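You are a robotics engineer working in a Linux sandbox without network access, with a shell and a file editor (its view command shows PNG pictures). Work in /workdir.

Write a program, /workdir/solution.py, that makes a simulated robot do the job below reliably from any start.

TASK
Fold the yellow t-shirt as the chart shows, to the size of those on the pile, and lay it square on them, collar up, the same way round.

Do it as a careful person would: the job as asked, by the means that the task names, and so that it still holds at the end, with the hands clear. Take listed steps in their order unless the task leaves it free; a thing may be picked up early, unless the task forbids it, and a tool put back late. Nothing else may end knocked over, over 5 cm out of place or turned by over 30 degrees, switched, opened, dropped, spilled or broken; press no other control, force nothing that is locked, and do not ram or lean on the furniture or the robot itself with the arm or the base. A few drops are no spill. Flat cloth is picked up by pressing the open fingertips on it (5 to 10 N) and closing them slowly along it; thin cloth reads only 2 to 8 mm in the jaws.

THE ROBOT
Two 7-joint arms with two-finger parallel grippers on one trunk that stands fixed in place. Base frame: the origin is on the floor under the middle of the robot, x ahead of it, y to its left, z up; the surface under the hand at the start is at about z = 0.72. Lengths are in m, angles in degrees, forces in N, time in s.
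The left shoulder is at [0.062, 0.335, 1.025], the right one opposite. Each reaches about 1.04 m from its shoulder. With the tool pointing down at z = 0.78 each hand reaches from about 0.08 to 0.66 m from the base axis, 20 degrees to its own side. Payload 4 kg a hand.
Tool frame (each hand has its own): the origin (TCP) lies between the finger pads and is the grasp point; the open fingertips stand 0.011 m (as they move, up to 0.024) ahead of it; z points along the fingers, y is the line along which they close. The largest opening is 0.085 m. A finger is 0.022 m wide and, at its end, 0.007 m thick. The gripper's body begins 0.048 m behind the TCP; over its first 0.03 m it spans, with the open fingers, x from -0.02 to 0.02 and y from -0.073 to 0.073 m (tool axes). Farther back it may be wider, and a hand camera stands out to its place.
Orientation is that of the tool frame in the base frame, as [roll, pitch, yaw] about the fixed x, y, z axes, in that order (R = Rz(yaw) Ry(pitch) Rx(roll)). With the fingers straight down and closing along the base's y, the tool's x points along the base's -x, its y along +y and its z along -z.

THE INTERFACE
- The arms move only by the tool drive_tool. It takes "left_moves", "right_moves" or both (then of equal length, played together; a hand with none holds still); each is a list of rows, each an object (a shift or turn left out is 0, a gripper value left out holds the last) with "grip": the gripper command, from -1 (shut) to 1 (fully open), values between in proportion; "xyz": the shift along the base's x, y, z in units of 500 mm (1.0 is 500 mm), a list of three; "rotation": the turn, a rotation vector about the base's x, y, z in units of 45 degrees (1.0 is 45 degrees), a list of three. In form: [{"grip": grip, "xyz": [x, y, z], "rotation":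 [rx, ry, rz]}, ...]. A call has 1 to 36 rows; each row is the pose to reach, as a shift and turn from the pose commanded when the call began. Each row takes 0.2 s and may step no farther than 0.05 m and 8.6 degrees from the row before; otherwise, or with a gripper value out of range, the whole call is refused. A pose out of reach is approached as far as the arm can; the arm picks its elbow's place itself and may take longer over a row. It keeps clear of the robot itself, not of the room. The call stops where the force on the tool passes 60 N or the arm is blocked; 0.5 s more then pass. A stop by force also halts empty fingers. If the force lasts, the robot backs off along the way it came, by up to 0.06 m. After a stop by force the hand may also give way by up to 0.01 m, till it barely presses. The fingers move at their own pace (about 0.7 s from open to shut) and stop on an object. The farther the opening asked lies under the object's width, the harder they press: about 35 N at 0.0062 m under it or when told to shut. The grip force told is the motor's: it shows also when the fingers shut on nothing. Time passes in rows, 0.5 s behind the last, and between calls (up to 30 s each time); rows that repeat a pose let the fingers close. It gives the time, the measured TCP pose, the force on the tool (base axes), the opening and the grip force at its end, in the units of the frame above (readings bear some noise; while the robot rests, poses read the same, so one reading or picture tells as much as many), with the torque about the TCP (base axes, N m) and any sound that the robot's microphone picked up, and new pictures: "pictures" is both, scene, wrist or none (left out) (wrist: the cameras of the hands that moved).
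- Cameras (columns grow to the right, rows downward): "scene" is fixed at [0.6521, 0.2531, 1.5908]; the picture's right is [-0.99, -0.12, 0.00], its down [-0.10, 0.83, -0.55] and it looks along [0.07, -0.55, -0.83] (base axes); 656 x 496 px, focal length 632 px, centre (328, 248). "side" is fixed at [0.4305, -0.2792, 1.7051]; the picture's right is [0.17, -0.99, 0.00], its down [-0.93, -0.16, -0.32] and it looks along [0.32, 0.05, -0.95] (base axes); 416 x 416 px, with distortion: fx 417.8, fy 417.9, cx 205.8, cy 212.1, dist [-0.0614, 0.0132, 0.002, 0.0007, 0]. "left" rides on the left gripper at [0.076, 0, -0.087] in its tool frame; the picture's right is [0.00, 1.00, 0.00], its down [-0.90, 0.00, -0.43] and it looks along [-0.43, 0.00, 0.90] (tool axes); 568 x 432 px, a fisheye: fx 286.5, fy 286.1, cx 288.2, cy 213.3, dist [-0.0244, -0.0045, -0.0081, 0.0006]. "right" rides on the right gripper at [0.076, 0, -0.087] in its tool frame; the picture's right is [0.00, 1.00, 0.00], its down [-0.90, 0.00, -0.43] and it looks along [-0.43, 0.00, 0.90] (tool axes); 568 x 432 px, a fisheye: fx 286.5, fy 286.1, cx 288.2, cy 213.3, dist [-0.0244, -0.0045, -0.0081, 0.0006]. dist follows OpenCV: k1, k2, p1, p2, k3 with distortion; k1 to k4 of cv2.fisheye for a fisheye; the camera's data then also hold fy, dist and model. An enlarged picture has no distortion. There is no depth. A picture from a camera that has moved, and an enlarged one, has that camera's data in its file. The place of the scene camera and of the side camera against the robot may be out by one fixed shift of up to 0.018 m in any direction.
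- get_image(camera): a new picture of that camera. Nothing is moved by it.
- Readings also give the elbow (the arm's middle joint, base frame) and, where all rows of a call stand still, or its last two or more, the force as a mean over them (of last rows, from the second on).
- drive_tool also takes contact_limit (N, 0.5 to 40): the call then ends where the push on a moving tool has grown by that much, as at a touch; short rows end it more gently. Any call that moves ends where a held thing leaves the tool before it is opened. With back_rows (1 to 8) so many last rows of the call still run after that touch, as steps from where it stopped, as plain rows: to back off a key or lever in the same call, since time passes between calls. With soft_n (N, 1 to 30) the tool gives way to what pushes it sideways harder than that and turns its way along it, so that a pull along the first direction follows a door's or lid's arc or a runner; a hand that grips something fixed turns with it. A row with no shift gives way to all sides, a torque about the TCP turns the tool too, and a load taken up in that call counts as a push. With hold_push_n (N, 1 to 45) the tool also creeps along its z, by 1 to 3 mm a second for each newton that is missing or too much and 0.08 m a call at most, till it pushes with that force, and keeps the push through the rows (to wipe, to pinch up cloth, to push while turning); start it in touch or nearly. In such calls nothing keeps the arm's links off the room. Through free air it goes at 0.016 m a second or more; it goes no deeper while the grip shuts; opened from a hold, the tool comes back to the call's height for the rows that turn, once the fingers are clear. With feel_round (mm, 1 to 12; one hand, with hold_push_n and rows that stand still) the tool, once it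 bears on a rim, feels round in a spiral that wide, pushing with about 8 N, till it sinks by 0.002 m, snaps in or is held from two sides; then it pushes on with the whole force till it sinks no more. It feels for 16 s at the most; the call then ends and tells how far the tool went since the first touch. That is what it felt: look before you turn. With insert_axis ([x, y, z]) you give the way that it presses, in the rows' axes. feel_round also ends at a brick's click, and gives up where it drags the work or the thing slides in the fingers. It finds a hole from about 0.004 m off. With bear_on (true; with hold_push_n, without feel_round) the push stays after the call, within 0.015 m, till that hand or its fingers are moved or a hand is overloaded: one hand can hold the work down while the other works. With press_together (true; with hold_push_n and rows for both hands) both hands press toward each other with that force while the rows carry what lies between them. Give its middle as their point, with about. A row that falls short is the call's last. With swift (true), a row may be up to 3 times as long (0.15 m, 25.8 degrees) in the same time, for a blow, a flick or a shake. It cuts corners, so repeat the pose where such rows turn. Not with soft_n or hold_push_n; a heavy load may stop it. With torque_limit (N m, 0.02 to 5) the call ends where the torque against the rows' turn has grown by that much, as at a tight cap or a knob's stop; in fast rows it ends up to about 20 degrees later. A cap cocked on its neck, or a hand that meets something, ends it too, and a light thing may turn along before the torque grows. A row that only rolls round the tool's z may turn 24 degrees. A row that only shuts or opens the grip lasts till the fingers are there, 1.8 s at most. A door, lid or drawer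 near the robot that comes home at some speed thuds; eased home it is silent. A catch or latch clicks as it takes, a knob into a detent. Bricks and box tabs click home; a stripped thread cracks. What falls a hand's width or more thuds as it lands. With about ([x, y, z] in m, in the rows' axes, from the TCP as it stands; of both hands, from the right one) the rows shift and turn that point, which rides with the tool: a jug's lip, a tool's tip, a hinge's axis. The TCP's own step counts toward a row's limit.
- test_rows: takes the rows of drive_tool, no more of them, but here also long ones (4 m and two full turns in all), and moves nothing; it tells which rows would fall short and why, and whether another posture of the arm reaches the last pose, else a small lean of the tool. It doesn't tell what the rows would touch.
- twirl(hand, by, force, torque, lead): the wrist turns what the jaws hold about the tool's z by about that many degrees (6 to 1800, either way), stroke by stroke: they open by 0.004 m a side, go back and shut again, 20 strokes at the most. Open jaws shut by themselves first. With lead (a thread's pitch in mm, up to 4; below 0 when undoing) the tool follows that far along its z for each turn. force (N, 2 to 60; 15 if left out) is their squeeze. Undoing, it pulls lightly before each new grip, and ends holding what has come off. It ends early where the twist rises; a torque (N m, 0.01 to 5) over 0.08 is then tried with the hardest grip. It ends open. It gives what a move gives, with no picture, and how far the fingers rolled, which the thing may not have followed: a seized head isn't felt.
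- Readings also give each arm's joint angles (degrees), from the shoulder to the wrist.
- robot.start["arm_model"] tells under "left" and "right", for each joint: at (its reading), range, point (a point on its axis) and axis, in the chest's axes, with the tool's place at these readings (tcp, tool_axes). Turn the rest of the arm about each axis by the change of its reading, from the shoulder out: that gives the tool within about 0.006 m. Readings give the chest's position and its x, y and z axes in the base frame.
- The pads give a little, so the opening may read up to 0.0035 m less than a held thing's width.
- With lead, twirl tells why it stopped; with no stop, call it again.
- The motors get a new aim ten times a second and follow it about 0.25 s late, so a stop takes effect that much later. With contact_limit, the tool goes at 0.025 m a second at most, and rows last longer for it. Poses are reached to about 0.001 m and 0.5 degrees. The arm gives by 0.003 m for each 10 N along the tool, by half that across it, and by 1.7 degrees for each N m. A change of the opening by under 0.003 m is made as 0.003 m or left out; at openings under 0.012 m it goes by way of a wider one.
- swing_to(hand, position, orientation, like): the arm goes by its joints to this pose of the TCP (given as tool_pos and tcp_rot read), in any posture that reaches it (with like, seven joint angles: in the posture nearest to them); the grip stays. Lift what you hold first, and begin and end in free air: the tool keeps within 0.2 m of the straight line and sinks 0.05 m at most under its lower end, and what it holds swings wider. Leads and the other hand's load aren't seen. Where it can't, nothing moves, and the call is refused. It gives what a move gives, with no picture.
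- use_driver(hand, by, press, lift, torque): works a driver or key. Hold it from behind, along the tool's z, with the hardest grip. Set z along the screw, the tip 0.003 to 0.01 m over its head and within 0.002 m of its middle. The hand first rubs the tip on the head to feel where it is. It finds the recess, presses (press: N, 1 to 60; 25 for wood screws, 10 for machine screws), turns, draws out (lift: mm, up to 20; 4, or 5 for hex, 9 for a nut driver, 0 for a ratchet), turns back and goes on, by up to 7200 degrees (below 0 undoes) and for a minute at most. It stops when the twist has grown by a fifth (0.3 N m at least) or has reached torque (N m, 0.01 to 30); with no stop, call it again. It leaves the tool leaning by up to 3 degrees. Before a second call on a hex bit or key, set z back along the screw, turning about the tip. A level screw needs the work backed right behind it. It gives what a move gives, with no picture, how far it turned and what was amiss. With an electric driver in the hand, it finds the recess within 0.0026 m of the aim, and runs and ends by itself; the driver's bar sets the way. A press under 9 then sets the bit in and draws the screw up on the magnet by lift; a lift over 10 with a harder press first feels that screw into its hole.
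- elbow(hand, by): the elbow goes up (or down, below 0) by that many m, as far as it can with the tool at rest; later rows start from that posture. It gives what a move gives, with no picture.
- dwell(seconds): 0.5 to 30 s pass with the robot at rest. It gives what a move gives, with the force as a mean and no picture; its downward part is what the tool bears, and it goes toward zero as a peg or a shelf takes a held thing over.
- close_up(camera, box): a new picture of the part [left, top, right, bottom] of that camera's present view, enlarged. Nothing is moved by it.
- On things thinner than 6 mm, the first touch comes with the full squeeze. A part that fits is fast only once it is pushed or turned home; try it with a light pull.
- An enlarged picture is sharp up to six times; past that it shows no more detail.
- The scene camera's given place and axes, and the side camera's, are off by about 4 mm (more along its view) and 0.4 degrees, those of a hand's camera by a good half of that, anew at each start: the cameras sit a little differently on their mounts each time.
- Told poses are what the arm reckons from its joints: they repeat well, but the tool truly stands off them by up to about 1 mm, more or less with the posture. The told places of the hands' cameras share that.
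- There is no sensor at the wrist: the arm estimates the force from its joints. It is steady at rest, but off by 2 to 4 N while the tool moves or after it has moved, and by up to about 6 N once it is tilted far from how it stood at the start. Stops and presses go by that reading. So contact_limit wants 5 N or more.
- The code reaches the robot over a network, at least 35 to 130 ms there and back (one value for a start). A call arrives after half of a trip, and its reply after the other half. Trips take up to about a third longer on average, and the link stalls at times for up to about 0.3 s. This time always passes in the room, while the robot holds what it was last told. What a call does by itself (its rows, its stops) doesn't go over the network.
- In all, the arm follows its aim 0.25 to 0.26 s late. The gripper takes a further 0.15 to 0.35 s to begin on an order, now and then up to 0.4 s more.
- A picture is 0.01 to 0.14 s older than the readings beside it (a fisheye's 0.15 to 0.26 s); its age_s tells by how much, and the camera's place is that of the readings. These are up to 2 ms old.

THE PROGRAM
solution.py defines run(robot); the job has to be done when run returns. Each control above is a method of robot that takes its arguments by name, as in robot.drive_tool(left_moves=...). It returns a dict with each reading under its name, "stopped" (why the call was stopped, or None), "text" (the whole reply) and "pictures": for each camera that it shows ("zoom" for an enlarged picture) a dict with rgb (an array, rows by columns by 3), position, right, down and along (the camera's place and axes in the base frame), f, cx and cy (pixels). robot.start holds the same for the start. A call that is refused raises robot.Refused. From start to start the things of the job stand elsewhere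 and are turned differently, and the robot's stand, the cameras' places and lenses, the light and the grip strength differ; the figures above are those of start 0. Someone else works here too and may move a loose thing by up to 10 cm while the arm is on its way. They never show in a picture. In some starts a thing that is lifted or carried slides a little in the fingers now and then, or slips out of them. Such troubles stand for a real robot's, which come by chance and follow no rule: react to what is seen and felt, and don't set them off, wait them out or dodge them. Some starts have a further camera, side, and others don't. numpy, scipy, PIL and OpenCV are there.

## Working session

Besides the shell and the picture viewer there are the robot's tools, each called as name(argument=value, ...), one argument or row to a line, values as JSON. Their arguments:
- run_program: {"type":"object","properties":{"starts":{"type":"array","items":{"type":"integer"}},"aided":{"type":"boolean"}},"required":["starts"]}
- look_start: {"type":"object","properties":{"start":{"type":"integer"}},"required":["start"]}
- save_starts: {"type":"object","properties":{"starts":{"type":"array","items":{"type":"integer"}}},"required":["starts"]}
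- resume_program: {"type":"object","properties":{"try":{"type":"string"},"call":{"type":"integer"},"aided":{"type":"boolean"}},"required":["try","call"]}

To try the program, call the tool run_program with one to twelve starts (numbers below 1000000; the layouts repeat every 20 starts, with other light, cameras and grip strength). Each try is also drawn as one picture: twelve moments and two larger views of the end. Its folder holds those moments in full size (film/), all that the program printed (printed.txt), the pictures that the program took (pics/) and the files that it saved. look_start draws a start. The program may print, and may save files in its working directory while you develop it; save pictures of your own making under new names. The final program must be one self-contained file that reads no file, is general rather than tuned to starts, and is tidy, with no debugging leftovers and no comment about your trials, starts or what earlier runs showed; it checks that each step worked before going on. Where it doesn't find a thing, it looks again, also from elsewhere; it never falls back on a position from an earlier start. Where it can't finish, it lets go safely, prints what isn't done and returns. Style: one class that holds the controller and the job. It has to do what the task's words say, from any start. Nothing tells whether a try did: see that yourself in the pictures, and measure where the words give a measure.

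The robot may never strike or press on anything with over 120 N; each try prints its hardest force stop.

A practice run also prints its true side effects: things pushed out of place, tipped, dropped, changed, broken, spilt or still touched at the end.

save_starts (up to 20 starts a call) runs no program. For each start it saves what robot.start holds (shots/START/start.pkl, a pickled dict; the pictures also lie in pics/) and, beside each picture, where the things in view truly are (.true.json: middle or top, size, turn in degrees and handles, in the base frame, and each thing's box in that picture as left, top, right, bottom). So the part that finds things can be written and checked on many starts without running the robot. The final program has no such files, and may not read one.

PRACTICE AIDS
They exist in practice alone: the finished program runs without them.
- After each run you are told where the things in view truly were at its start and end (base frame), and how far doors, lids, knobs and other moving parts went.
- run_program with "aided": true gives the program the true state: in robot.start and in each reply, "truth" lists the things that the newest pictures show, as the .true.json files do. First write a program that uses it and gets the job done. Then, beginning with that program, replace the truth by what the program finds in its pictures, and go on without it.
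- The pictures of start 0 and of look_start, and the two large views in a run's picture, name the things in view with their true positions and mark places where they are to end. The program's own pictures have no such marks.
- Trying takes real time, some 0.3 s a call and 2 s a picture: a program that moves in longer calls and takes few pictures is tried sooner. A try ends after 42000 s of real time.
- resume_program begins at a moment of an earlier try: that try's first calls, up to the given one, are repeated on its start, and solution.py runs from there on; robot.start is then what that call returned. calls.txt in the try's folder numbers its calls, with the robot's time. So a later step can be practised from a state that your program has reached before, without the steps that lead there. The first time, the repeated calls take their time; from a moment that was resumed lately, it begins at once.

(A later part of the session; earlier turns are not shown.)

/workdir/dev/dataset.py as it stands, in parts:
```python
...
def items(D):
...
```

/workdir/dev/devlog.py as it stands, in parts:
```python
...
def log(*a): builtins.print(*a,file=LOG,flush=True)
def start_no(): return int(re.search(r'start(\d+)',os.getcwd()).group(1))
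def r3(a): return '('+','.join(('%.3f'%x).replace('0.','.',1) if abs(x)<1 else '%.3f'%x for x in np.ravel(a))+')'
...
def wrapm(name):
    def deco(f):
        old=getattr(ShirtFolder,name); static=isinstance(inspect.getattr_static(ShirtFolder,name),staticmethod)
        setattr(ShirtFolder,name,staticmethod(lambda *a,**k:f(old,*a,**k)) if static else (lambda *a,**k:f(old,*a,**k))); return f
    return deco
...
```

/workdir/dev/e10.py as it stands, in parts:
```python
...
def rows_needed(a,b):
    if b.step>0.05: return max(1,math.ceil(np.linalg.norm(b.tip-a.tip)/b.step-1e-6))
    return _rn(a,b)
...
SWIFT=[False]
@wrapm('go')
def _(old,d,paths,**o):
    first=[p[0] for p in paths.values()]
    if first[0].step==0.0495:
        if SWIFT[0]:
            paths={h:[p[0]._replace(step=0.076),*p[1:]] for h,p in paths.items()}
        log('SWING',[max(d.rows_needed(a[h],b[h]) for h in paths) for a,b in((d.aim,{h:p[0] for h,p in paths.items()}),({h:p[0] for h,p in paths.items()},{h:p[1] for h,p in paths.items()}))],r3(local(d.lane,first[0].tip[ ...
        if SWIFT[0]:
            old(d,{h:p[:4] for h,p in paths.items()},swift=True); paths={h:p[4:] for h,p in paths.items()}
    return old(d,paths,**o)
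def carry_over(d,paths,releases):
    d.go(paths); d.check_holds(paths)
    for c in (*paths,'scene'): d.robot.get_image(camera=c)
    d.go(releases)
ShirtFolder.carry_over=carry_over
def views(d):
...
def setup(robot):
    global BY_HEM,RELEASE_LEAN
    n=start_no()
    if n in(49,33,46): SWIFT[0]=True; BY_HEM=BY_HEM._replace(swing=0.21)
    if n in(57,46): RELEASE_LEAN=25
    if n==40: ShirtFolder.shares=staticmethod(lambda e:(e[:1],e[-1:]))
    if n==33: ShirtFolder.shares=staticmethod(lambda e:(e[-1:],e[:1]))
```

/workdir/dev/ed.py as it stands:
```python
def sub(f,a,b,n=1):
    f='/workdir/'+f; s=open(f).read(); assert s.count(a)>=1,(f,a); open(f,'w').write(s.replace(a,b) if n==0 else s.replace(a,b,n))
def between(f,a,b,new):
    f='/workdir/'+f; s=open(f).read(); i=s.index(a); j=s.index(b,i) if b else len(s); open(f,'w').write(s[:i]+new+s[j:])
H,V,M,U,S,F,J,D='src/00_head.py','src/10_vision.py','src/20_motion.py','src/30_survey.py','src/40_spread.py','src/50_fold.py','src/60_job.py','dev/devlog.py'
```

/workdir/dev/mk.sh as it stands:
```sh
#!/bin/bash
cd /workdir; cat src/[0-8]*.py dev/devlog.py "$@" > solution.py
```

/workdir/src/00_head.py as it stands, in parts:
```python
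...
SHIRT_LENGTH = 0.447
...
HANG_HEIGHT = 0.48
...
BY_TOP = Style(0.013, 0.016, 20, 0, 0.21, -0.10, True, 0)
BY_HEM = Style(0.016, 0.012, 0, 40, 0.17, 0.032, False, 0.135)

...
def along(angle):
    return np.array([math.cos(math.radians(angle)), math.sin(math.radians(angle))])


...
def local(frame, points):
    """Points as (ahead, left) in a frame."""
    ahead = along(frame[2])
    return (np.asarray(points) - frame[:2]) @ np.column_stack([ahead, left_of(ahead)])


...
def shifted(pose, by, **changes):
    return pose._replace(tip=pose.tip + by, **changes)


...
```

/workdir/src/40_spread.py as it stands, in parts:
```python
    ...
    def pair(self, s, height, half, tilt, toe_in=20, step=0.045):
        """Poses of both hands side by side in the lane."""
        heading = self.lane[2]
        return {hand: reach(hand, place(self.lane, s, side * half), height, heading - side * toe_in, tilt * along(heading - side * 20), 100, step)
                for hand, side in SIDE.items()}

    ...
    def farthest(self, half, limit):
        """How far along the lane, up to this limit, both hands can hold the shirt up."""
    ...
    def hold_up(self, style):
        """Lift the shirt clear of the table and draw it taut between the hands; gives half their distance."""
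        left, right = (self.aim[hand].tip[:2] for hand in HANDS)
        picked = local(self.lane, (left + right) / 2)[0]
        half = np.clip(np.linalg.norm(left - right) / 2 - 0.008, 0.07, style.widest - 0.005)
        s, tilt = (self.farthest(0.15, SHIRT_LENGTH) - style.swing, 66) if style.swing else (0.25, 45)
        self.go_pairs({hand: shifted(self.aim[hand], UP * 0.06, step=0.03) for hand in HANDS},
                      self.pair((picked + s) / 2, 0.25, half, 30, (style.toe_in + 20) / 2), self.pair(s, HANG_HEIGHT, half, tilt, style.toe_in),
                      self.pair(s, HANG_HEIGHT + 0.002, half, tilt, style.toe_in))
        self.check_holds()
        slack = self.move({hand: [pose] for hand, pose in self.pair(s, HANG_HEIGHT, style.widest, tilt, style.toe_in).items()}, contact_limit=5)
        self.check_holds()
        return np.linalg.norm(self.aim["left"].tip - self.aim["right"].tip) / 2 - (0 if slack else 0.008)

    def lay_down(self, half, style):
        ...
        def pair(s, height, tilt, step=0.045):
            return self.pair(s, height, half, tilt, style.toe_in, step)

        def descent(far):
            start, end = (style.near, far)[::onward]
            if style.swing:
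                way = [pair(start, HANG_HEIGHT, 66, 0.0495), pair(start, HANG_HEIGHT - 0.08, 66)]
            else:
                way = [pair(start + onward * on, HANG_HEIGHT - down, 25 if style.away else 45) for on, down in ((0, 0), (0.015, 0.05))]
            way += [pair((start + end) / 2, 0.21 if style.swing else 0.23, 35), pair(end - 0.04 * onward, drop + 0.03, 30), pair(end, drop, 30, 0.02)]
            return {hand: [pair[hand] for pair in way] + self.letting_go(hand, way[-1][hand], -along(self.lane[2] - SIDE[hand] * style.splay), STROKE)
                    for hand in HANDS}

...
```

```bash
cd /workdir; PYTHONPATH=dev python3 - <<'E'
from ed import *
sub(S,"s, tilt = (self.farthest(0.15, SHIRT_LENGTH) - style.swing, 66) if style.swing else (0.25, 45)","s, tilt = (self.farthest(0.15, SHIRT_LENGTH) - style.swing, 60) if style.swing else (0.25, 45)")
sub(S,"""                way = [pair(start, HANG_HEIGHT, 66, 0.0495), pair(start, HANG_HEIGHT - 0.08, 66)]
""","""                out = pair(start, HANG_HEIGHT, 60, 0.0495)
                way = [{hand: shifted(pose, -style.swing * np.append(along(self.lane[2]), 0), step=0.01) for hand, pose in out.items()},
                       out, pair(start, HANG_HEIGHT - 0.08, 60)]
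""")
sub(H,"0.032, False, 0.135)","0.032, False, 0.144)")
between('dev/e10.py',"@wrapm('go')","def carry_over",'''@wrapm('go')
def _(old,d,paths,**o):
    if all(len(p)>3 and p[1].step==0.0495 for p in paths.values()):
        if SWIFT[0]:
            paths={h:[p[0],p[1]._replace(step=0.076),*p[2:]] for h,p in paths.items()}
        log('SWING',[max(d.rows_needed(([d.aim[h]]+p)[i],p[i]) for h,p in paths.items()) for i in range(5)],r3(local(d.lane,paths['left'][1].tip[:2])))
        if SWIFT[0]:
            old(d,{h:p[:5] for h,p in paths.items()},swift=True); paths={h:p[5:] for h,p in paths.items()}
    return old(d,paths,**o)
@wrapm('fold_side')
def _(old,d,frame,shirt,side,lie):
    global RELEASE_LEAN
    RELEASE_LEAN=25 if side<0 and start_no() in(57,46,49) else 0
    return old(d,frame,shirt,side,lie)
''')
sub('dev/e10.py',"    if n in(57,46): RELEASE_LEAN=25\n","")
E
dev/mk.sh dev/e10.py; python3 dev/dry.py 43 49 56 57 40 33 46 51; for n in 43 49 56 57 40 33 46 51; do grep -h 'SWING\|Error' /tmp/x_start$n/log.txt; done
```

```text
43 t 177 emin -0.78 gap -0.015 at 99 [] 0 [] [' (.640,-.335,12.000) (-.013,.005,-.016,-.016,.051) S']
49 t 180 emin -0.36 gap 0.026 at 95 [] 0 [] [' (.525,.385,.000) (-.011,.012,.017,-.005,-.008) SHIR']
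56 t 171 emin -0.31 gap 0.062 at 77 [] 0 [] [' (.480,.435,.000) (-.003,.016,-.006,-.004,-.007) SHI']
57 t 176 emin -0.64 gap 0.028 at 104 [] 0 [] [' (.635,-.270,16.000) (.031,.060,.035,.024,.056) SHIR']
40 t 163 emin -0.61 gap 0.063 at 74 [] 0 [] [' (.530,.000,.000) (.137,.176,.187,.045,.116) SHIRT (']
33 t 177 emin -0.73 gap 0.064 at 80 [] 0 [] [' (.605,-.300,20.000) (.061,.096,.029,.024,.053) SHIR']
46 t 173 emin -0.48 gap -0.053 at 90 [] 0 [] [' (.550,.075,8.000) (.066,.106,.116,.041,.074) SHIRT ']
51 t 173 emin -0.35 gap 0.016 at 82 [] 0 [] [' (.525,.255,.000) (.055,.084,.128,.040,.026) SHIRT (']
SWING [4, 3, 2, 7, 5] (.407,.170)
SWING [4, 3, 2, 7, 5] (.407,.170)
SWING [3, 3, 2, 7, 6] (.417,.170)
SWING [5, 3, 2, 7, 6] (.437,.170)
SWING [2, 3, 2, 7, 6] (.447,.170)
SWING [5, 3, 2, 7, 6] (.447,.170)
SWING [4, 3, 2, 7, 6] (.447,.170)
SWING [4, 3, 2, 7, 6] (.447,.170)
```

```bash
cd /workdir; grep -v TRUTH /tmp/x_start46/log.txt | grep -A14 'EDGES -1' | head -18 | cut -c1-200;  grep -v TRUTH /tmp/x_start10/log.txt | grep -A14 'EDGES -1' | head -14 | cut -c1-200
```

```text
EDGES -1 ['(0,162,158,157,157,157,157,213,236,217,137)', '(0,157,157,158,158,160,191,219,238,183,96)'] (.048,.157,.340,.238) hem 0.033
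GRIPS r f14 s(37,9) l f14 s(37,9)
 approach 14r 0s t=83 R(.920,-.088,.756) F(0,0,0) w40.0 J(14,74,-7,41,14,28,-11) L(.618,-.077,.756) F(0,0,0) w40.0 J(69,62,33,78,12,30,-79)
 pinch 10r 0s t=86 R(.918,-.072,.726) F(0,0,0) w4.0 J(16,76,-5,40,14,27,-12) L(.615,-.061,.726) F(0,0,0) w4.0 J(69,64,34,81,12,25,-80)
 fold_side 10r 0s t=89 L(.588,.024,.739) F(0,0,0) w4.0 J(81,73,52,121,2,-36,-91) R(.857,.172,.742) F(0,0,0) w4.0 J(55,87,48,43,10,10,-67)
 fold_side 6r 0s t=90 R(.851,.200,.787) F(0,0,0) w50.0 J(54,83,44,42,11,11,-64) L(.580,.051,.791) F(0,0,0) w50.0 J(78,62,54,126,12,-35,-88)
 look_from 16r 0s t=94 L(.586,.080,1.140) F(0,0,0) w85.0 J(36,24,5,61,12,78,-40) R(.599,-.366,1.040) F(0,0,0) w85.0 J(-9,25,-8,75,4,70,-3)
EDGES -1 ['(0,162,158,157,157,157,157,213,236,217,137)', '(0,92,92,92,92,92,92,92,92,92,92)'] () hem 0.033
EDGES 1 ['(0,159,156,154,155,154,155,214,235,207,125)', '(0,94,94,94,94,94,94,94,94,94,91)'] (.054,.158,.352,.238) hem 0.030
GRIPS l f14 s(14,3) r f14 s(19,5)
 approach 18r 0s t=98 L(.823,.377,.752) F(0,0,0) w40.0 J(-1,68,3,42,-0,56,-11) R(.552,.229,.753) F(0,0,0) w40.0 J(52,64,-4,54,22,49,-53)
 pinch 10r 0s t=101 L(.828,.362,.722) F(0,0,0) w4.0 J(-0,71,4,41,-0,55,-13) R(.557,.214,.723) F(0,0,0) w4.0 J(52,65,-4,58,23,44,-54)
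 fold_side 10r 0s t=104 R(.573,.122,.733) F(0,0,0) w4.0 J(44,55,-3,81,26,25,-53) L(.886,.116,.742) F(0,0,0) w4.0 J(19,72,7,42,-0,37,-32)
 fold_side 6r 0s t=105 L(.893,.089,.792) F(0,0,0) w50.0 J(22,69,9,40,0,39,-34) R(.578,.095,.779) F(0,0,0) w50.0 J(40,50,-5,84,26,27,-50)
 look_from 13r 0s t=109 L(.586,.080,1.140) F(0,0,0) w85.0 J(40,24,12,61,9,78,-38) R(.599,-.366,1.040) F(0,0,0) w85.0 J(-13,25,-15,75,7,71,-5)
EDGES 1 ['(0,90,89,90,89,89,89,89,89,89,89)', '(0,94,94,94,94,94,94,94,94,94,91)'] () hem 0.030
STRIP (.764,.117,14.587) (.405,.184) over (3,3,11,3)
GRIPS r f105 s(-2,26) l f105 s(8,-12)
EDGES -1 ['(0,161,158,156,157,156,156,215,237,213,133)', '(0,157,157,157,159,160,192,219,237,180,94)'] (.048,.156,.342,.237) hem 0.032
GRIPS l f2 s(48,1) r f10 s(39,7)
 approach 14r 0s t=79 L(.893,-.022,.757) F(0,0,0) w40.0 J(40,78,30,42,5,24,-49) R(.592,.009,.756) F(0,0,0) w40.0 J(68,55,38,108,26,-10,-70)
 pinch 10r 0s t=82 L(.894,-.006,.728) F(0,0,0) w4.0 J(40,79,31,45,5,20,-50) R(.591,.025,.726) F(0,0,0) w4.0 J(70,60,38,106,23,-11,-71)
 carry_over 10r 0s t=84 R(.570,.112,.735) F(0,0,0) w4.0 J(74,60,34,95,22,5,-74) L(.851,.241,.740) F(0,0,0) w4.0 J(19,63,18,84,12,-13,-32)
 carry_over 6r 0s t=86 L(.847,.269,.786) F(0,0,0) w50.0 J(14,57,14,86,16,-10,-31) R(.564,.139,.780) F(0,0,0) w50.0 J(74,55,31,90,23,13,-72)
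 look_from 12r 0s t=89 L(.572,.168,1.140) F(0,0,0) w85.0 J(22,15,-3,74,12,72,-30) R(.598,-.280,1.040) F(0,0,0) w85.0 J(4,25,-2,75,1,70,-1)
EDGES -1 ['(0,161,158,156,157,156,156,215,237,213,133)', '(0,92,92,92,92,92,92,92,92,92,92)'] () hem 0.032
EDGES 1 ['(0,161,156,154,154,152,152,210,231,209,127)', '(0,93,93,94,95,95,96,97,97,98,93)'] (.054,.160,.355,.234) hem 0.029
GRIPS r f10 s(33,6) l f10 s(18,3)
 approach 18r 0s t=93 R(.547,.319,.755) F(0,0,0) w40.0 J(67,72,11,43,23,48,-68) L(.830,.446,.753) F(0,0,0) w40.0 J(-9,67,-1,46,2,49,-3)
 pinch 10r 0s t=96 R(.551,.304,.725) F(0,0,0) w4.0 J(67,72,12,48,24,42,-70) L(.834,.431,.723) F(0,0,0) w4.0 J(-7,69,-0,46,2,47,-4)
 carry_over 10r 0s t=98 R(.562,.208,.735) F(0,0,0) w4.0 J(65,61,16,76,27,21,-73) L(.877,.191,.741) F(0,0,0) w4.0 J(15,70,7,44,4,40,-28)
 carry_over 6r 0s t=100 L(.882,.164,.787) F(0,0,0) w50.0 J(17,70,7,37,4,48,-29) R(.566,.181,.781) F(0,0,0) w50.0 J(63,54,15,81,28,22,-70)
```

```bash
cd /workdir; sed -i 's/RELEASE_LEAN=25 if side<0 and start_no() in(57,46,49) else 0/RELEASE_LEAN=25 if side<0 and start_no() in(57,40,49) else 0/' dev/e10.py; dev/mk.sh dev/e10.py; python3 dev/dry.py 40 46
```

```text
40 t 163 emin -0.61 gap 0.063 at 74 [] 0 [] [' (.530,.000,.000) (.137,.176,.187,.045,.116) SHIRT (']
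46 t 173 emin -0.48 gap 0.012 at 91 [] 0 [] [' (.550,.075,8.000) (.066,.106,.116,.041,.074) SHIRT ']
```

run_program(
  starts=[43,49,56,57,40,33,46,51],
  aided=true,
)

```text
start 43: the program ran to its end; ended at 468 s after 233 calls; force stops 0; side effects: print tee is still touched; picture: runs/015_start43/film.png
truly, at the start (base frame, m): yellow t-shirt middle [0.713, -0.34, 0.746], its own corners (two of the hem, then the upper outer ends) [[0.724, -0.355, 0.721], [0.727, -0.288, 0.721], [0.729, -0.246, 0.725], [0.728, -0.437, 0.721]], the middle of its top edge [0.776, -0.243, 0.721], 24% lying open; folded yellow t-shirt middle [0.521, -0.565, 0.751], turned -130.0 degrees; folded yellow t-shirt middle [0.527, -0.577, 0.73], turned -133.0 degrees
truly, at the end (base frame, m): yellow t-shirt middle [0.795, -0.285, 0.729], its own corners (two of the hem, then the upper outer ends) [[0.592, -0.387, 0.732], [0.594, -0.249, 0.732], [0.874, -0.209, 0.743], [0.875, -0.292, 0.735]], the middle of its top edge [0.983, -0.239, 0.722], 51% lying open; folded yellow t-shirt middle [0.521, -0.565, 0.751], turned -130.0 degrees; folded yellow t-shirt middle [0.527, -0.577, 0.73], turned -133.0 degrees

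start 49: the program ran to its end; ended at 241 s after 115 calls; force stops 0; side effects: none; picture: runs/015_start49/film.png
truly, at the start (base frame, m): yellow t-shirt middle [0.721, 0.411, 0.746], its own corners (two of the hem, then the upper outer ends) [[0.74, 0.409, 0.721], [0.693, 0.456, 0.721], [0.662, 0.486, 0.725], [0.803, 0.357, 0.721]], the middle of its top edge [0.692, 0.522, 0.721], 24% lying open; folded yellow t-shirt middle [0.702, 0.081, 0.751], turned -71.0 degrees
truly, at the end (base frame, m): yellow t-shirt middle [0.68, 0.045, 0.778], its own corners (two of the hem, then the upper outer ends) [[0.758, 0.176, 0.783], [0.811, 0.084, 0.782], [0.699, 0.015, 0.773], [0.676, 0.034, 0.782]], the middle of its top edge [0.717, -0.027, 0.787], 32% lying open; folded yellow t-shirt middle [0.702, 0.081, 0.751], turned -71.0 degrees; folded yellow t-shirt middle [0.715, 0.08, 0.73], turned -74.0 degrees
Not done: the folded shirt does not lie square on the pile.

start 56: the program ran to its end; ended at 298 s after 143 calls; force stops 0; side effects: none; picture: runs/015_start56/film.png
truly, at the start (base frame, m): yellow t-shirt middle [0.67, 0.355, 0.746], its own corners (two of the hem, then the upper outer ends) [[0.689, 0.356, 0.721], [0.635, 0.395, 0.721], [0.6, 0.42, 0.725], [0.76, 0.314, 0.721]], the middle of its top edge [0.624, 0.46, 0.721], 24% lying open
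truly, at the end (base frame, m): yellow t-shirt middle [0.662, 0.174, 0.754], its own corners (two of the hem, then the upper outer ends) [[0.806, 0.129, 0.779], [0.809, 0.063, 0.779], [0.54, 0.184, 0.724], [0.602, 0.215, 0.741]], the middle of its top edge [0.579, 0.304, 0.722], 41% lying open; folded yellow t-shirt middle [0.738, 0.114, 0.751], turned -89.0 degrees; folded yellow t-shirt middle [0.748, 0.106, 0.73], turned -92.0 degrees
Not done: the folded shirt does not lie square on the pile.

start 57: the program ran to its end; ended at 363 s after 143 calls; force stops 0; side effects: print tee is still touched; picture: runs/015_start57/film.png
truly, at the start (base frame, m): yellow t-shirt middle [0.638, -0.212, 0.746], its own corners (two of the hem, then the upper outer ends) [[0.645, -0.229, 0.721], [0.663, -0.165, 0.721], [0.674, -0.124, 0.725], [0.63, -0.31, 0.721]], the middle of its top edge [0.72, -0.132, 0.721], 24% lying open; folded yellow t-shirt middle [0.499, -0.426, 0.751], turned -144.0 degrees; folded yellow t-shirt middle [0.494, -0.442, 0.73], turned -147.0 degrees; folding chart middle [0.708, -0.741, 0.853], turned -115.0 degrees
truly, at the end (base frame, m): yellow t-shirt middle [0.86, -0.205, 0.727], its own corners (two of the hem, then the upper outer ends) [[0.659, -0.322, 0.733], [0.612, -0.134, 0.727], [0.894, -0.023, 0.721], [0.973, -0.349, 0.721]], the middle of its top edge [1.051, -0.167, 0.722], 81% lying open; folded yellow t-shirt middle [0.499, -0.426, 0.751], turned -144.0 degrees; folded yellow t-shirt middle [0.494, -0.442, 0.73], turned -147.0 degrees; folding chart middle [0.708, -0.741, 0.853], turned -115.0 degrees

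start 40: the program ran to its end; ended at 219 s after 108 calls; force stops 0; side effects: none; picture: runs/015_start40/film.png
truly, at the start (base frame, m): yellow t-shirt middle [0.665, -0.122, 0.746], its own corners (two of the hem, then the upper outer ends) [[0.681, -0.131, 0.721], [0.656, -0.069, 0.721], [0.64, -0.03, 0.725], [0.719, -0.205, 0.721]], the middle of its top edge [0.682, -0.008, 0.721], 24% lying open; folded yellow t-shirt middle [0.693, -0.445, 0.751], turned -105.0 degrees; folded yellow t-shirt middle [0.701, -0.457, 0.73], turned -107.0 degrees
truly, at the end (base frame, m): yellow t-shirt middle [0.666, -0.454, 0.776], its own corners (two of the hem, then the upper outer ends) [[0.771, -0.401, 0.791], [0.751, -0.513, 0.791], [0.68, -0.534, 0.776], [0.557, -0.397, 0.722]], the middle of its top edge [0.669, -0.534, 0.78], 32% lying open; folded yellow t-shirt middle [0.693, -0.445, 0.751], turned -105.0 degrees; folded yellow t-shirt middle [0.701, -0.457, 0.73], turned -107.0 degrees
Not done: the folded shirt does not lie square on the pile.

start 33: the program ran to its end; ended at 233 s after 110 calls; force stops 0; side effects: none; picture: runs/015_start33/film.png
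truly, at the start (base frame, m): yellow t-shirt middle [0.693, -0.232, 0.746], its own corners (two of the hem, then the upper outer ends) [[0.703, -0.248, 0.721], [0.711, -0.182, 0.721], [0.716, -0.14, 0.725], [0.701, -0.331, 0.721]], the middle of its top edge [0.763, -0.141, 0.721], 24% lying open; folded yellow t-shirt middle [0.453, -0.515, 0.751], turned -146.0 degrees; folded yellow t-shirt middle [0.449, -0.53, 0.73], turned -149.0 degrees
truly, at the end (base frame, m): yellow t-shirt middle [0.484, -0.431, 0.756], its own corners (two of the hem, then the upper outer ends) [[0.546, -0.562, 0.773], [0.456, -0.629, 0.782], [0.485, -0.349, 0.743], [0.526, -0.397, 0.74]], the middle of its top edge [0.548, -0.295, 0.722], 40% lying open; folded yellow t-shirt middle [0.452, -0.515, 0.751], turned -144.0 degrees; folded yellow t-shirt middle [0.449, -0.53, 0.73], turned -149.0 degrees
Not done: the folded shirt does not lie square on the pile.

start 46: the program ran to its end; ended at 207 s after 100 calls; force stops 0; side effects: none; picture: runs/015_start46/film.png
truly, at the start (base frame, m): yellow t-shirt middle [0.654, -0.073, 0.746], its own corners (two of the hem, then the upper outer ends) [[0.672, -0.078, 0.721], [0.635, -0.023, 0.721], [0.611, 0.012, 0.725], [0.724, -0.143, 0.721]], the middle of its top edge [0.648, 0.042, 0.721], 24% lying open; folded yellow t-shirt middle [0.664, -0.294, 0.751], turned -70.0 degrees; folded yellow t-shirt middle [0.677, -0.296, 0.73], turned -72.0 degrees
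truly, at the end (base frame, m): yellow t-shirt middle [0.63, -0.326, 0.77], its own corners (two of the hem, then the upper outer ends) [[0.707, -0.219, 0.769], [0.774, -0.302, 0.787], [0.665, -0.321, 0.776], [0.511, -0.283, 0.721]], the middle of its top edge [0.659, -0.397, 0.788], 34% lying open; folded yellow t-shirt middle [0.664, -0.294, 0.751], turned -70.0 degrees; folded yellow t-shirt middle [0.677, -0.296, 0.73], turned -72.0 degrees
Not done: the folded shirt does not lie square on the pile.

start 51: the program ran to its end; ended at 209 s after 99 calls; force stops 0; side effects: none; picture: runs/015_start51/film.png
truly, at the start (base frame, m): yellow t-shirt middle [0.657, 0.228, 0.746], its own corners (two of the hem, then the upper outer ends) [[0.676, 0.224, 0.721], [0.634, 0.276, 0.721], [0.607, 0.309, 0.725], [0.734, 0.165, 0.721]], the middle of its top edge [0.64, 0.342, 0.721], 24% lying open
truly, at the end (base frame, m): yellow t-shirt middle [0.648, -0.121, 0.769], its own corners (two of the hem, then the upper outer ends) [[0.763, -0.021, 0.776], [0.794, -0.13, 0.792], [0.592, -0.208, 0.766], [0.567, -0.071, 0.765]], the middle of its top edge [0.578, -0.189, 0.724], 35% lying open; folded yellow t-shirt middle [0.713, -0.107, 0.751], turned -71.0 degrees; folded yellow t-shirt middle [0.726, -0.108, 0.73], turned -74.0 degrees
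Not done: the folded shirt does not lie square on the pile.
```

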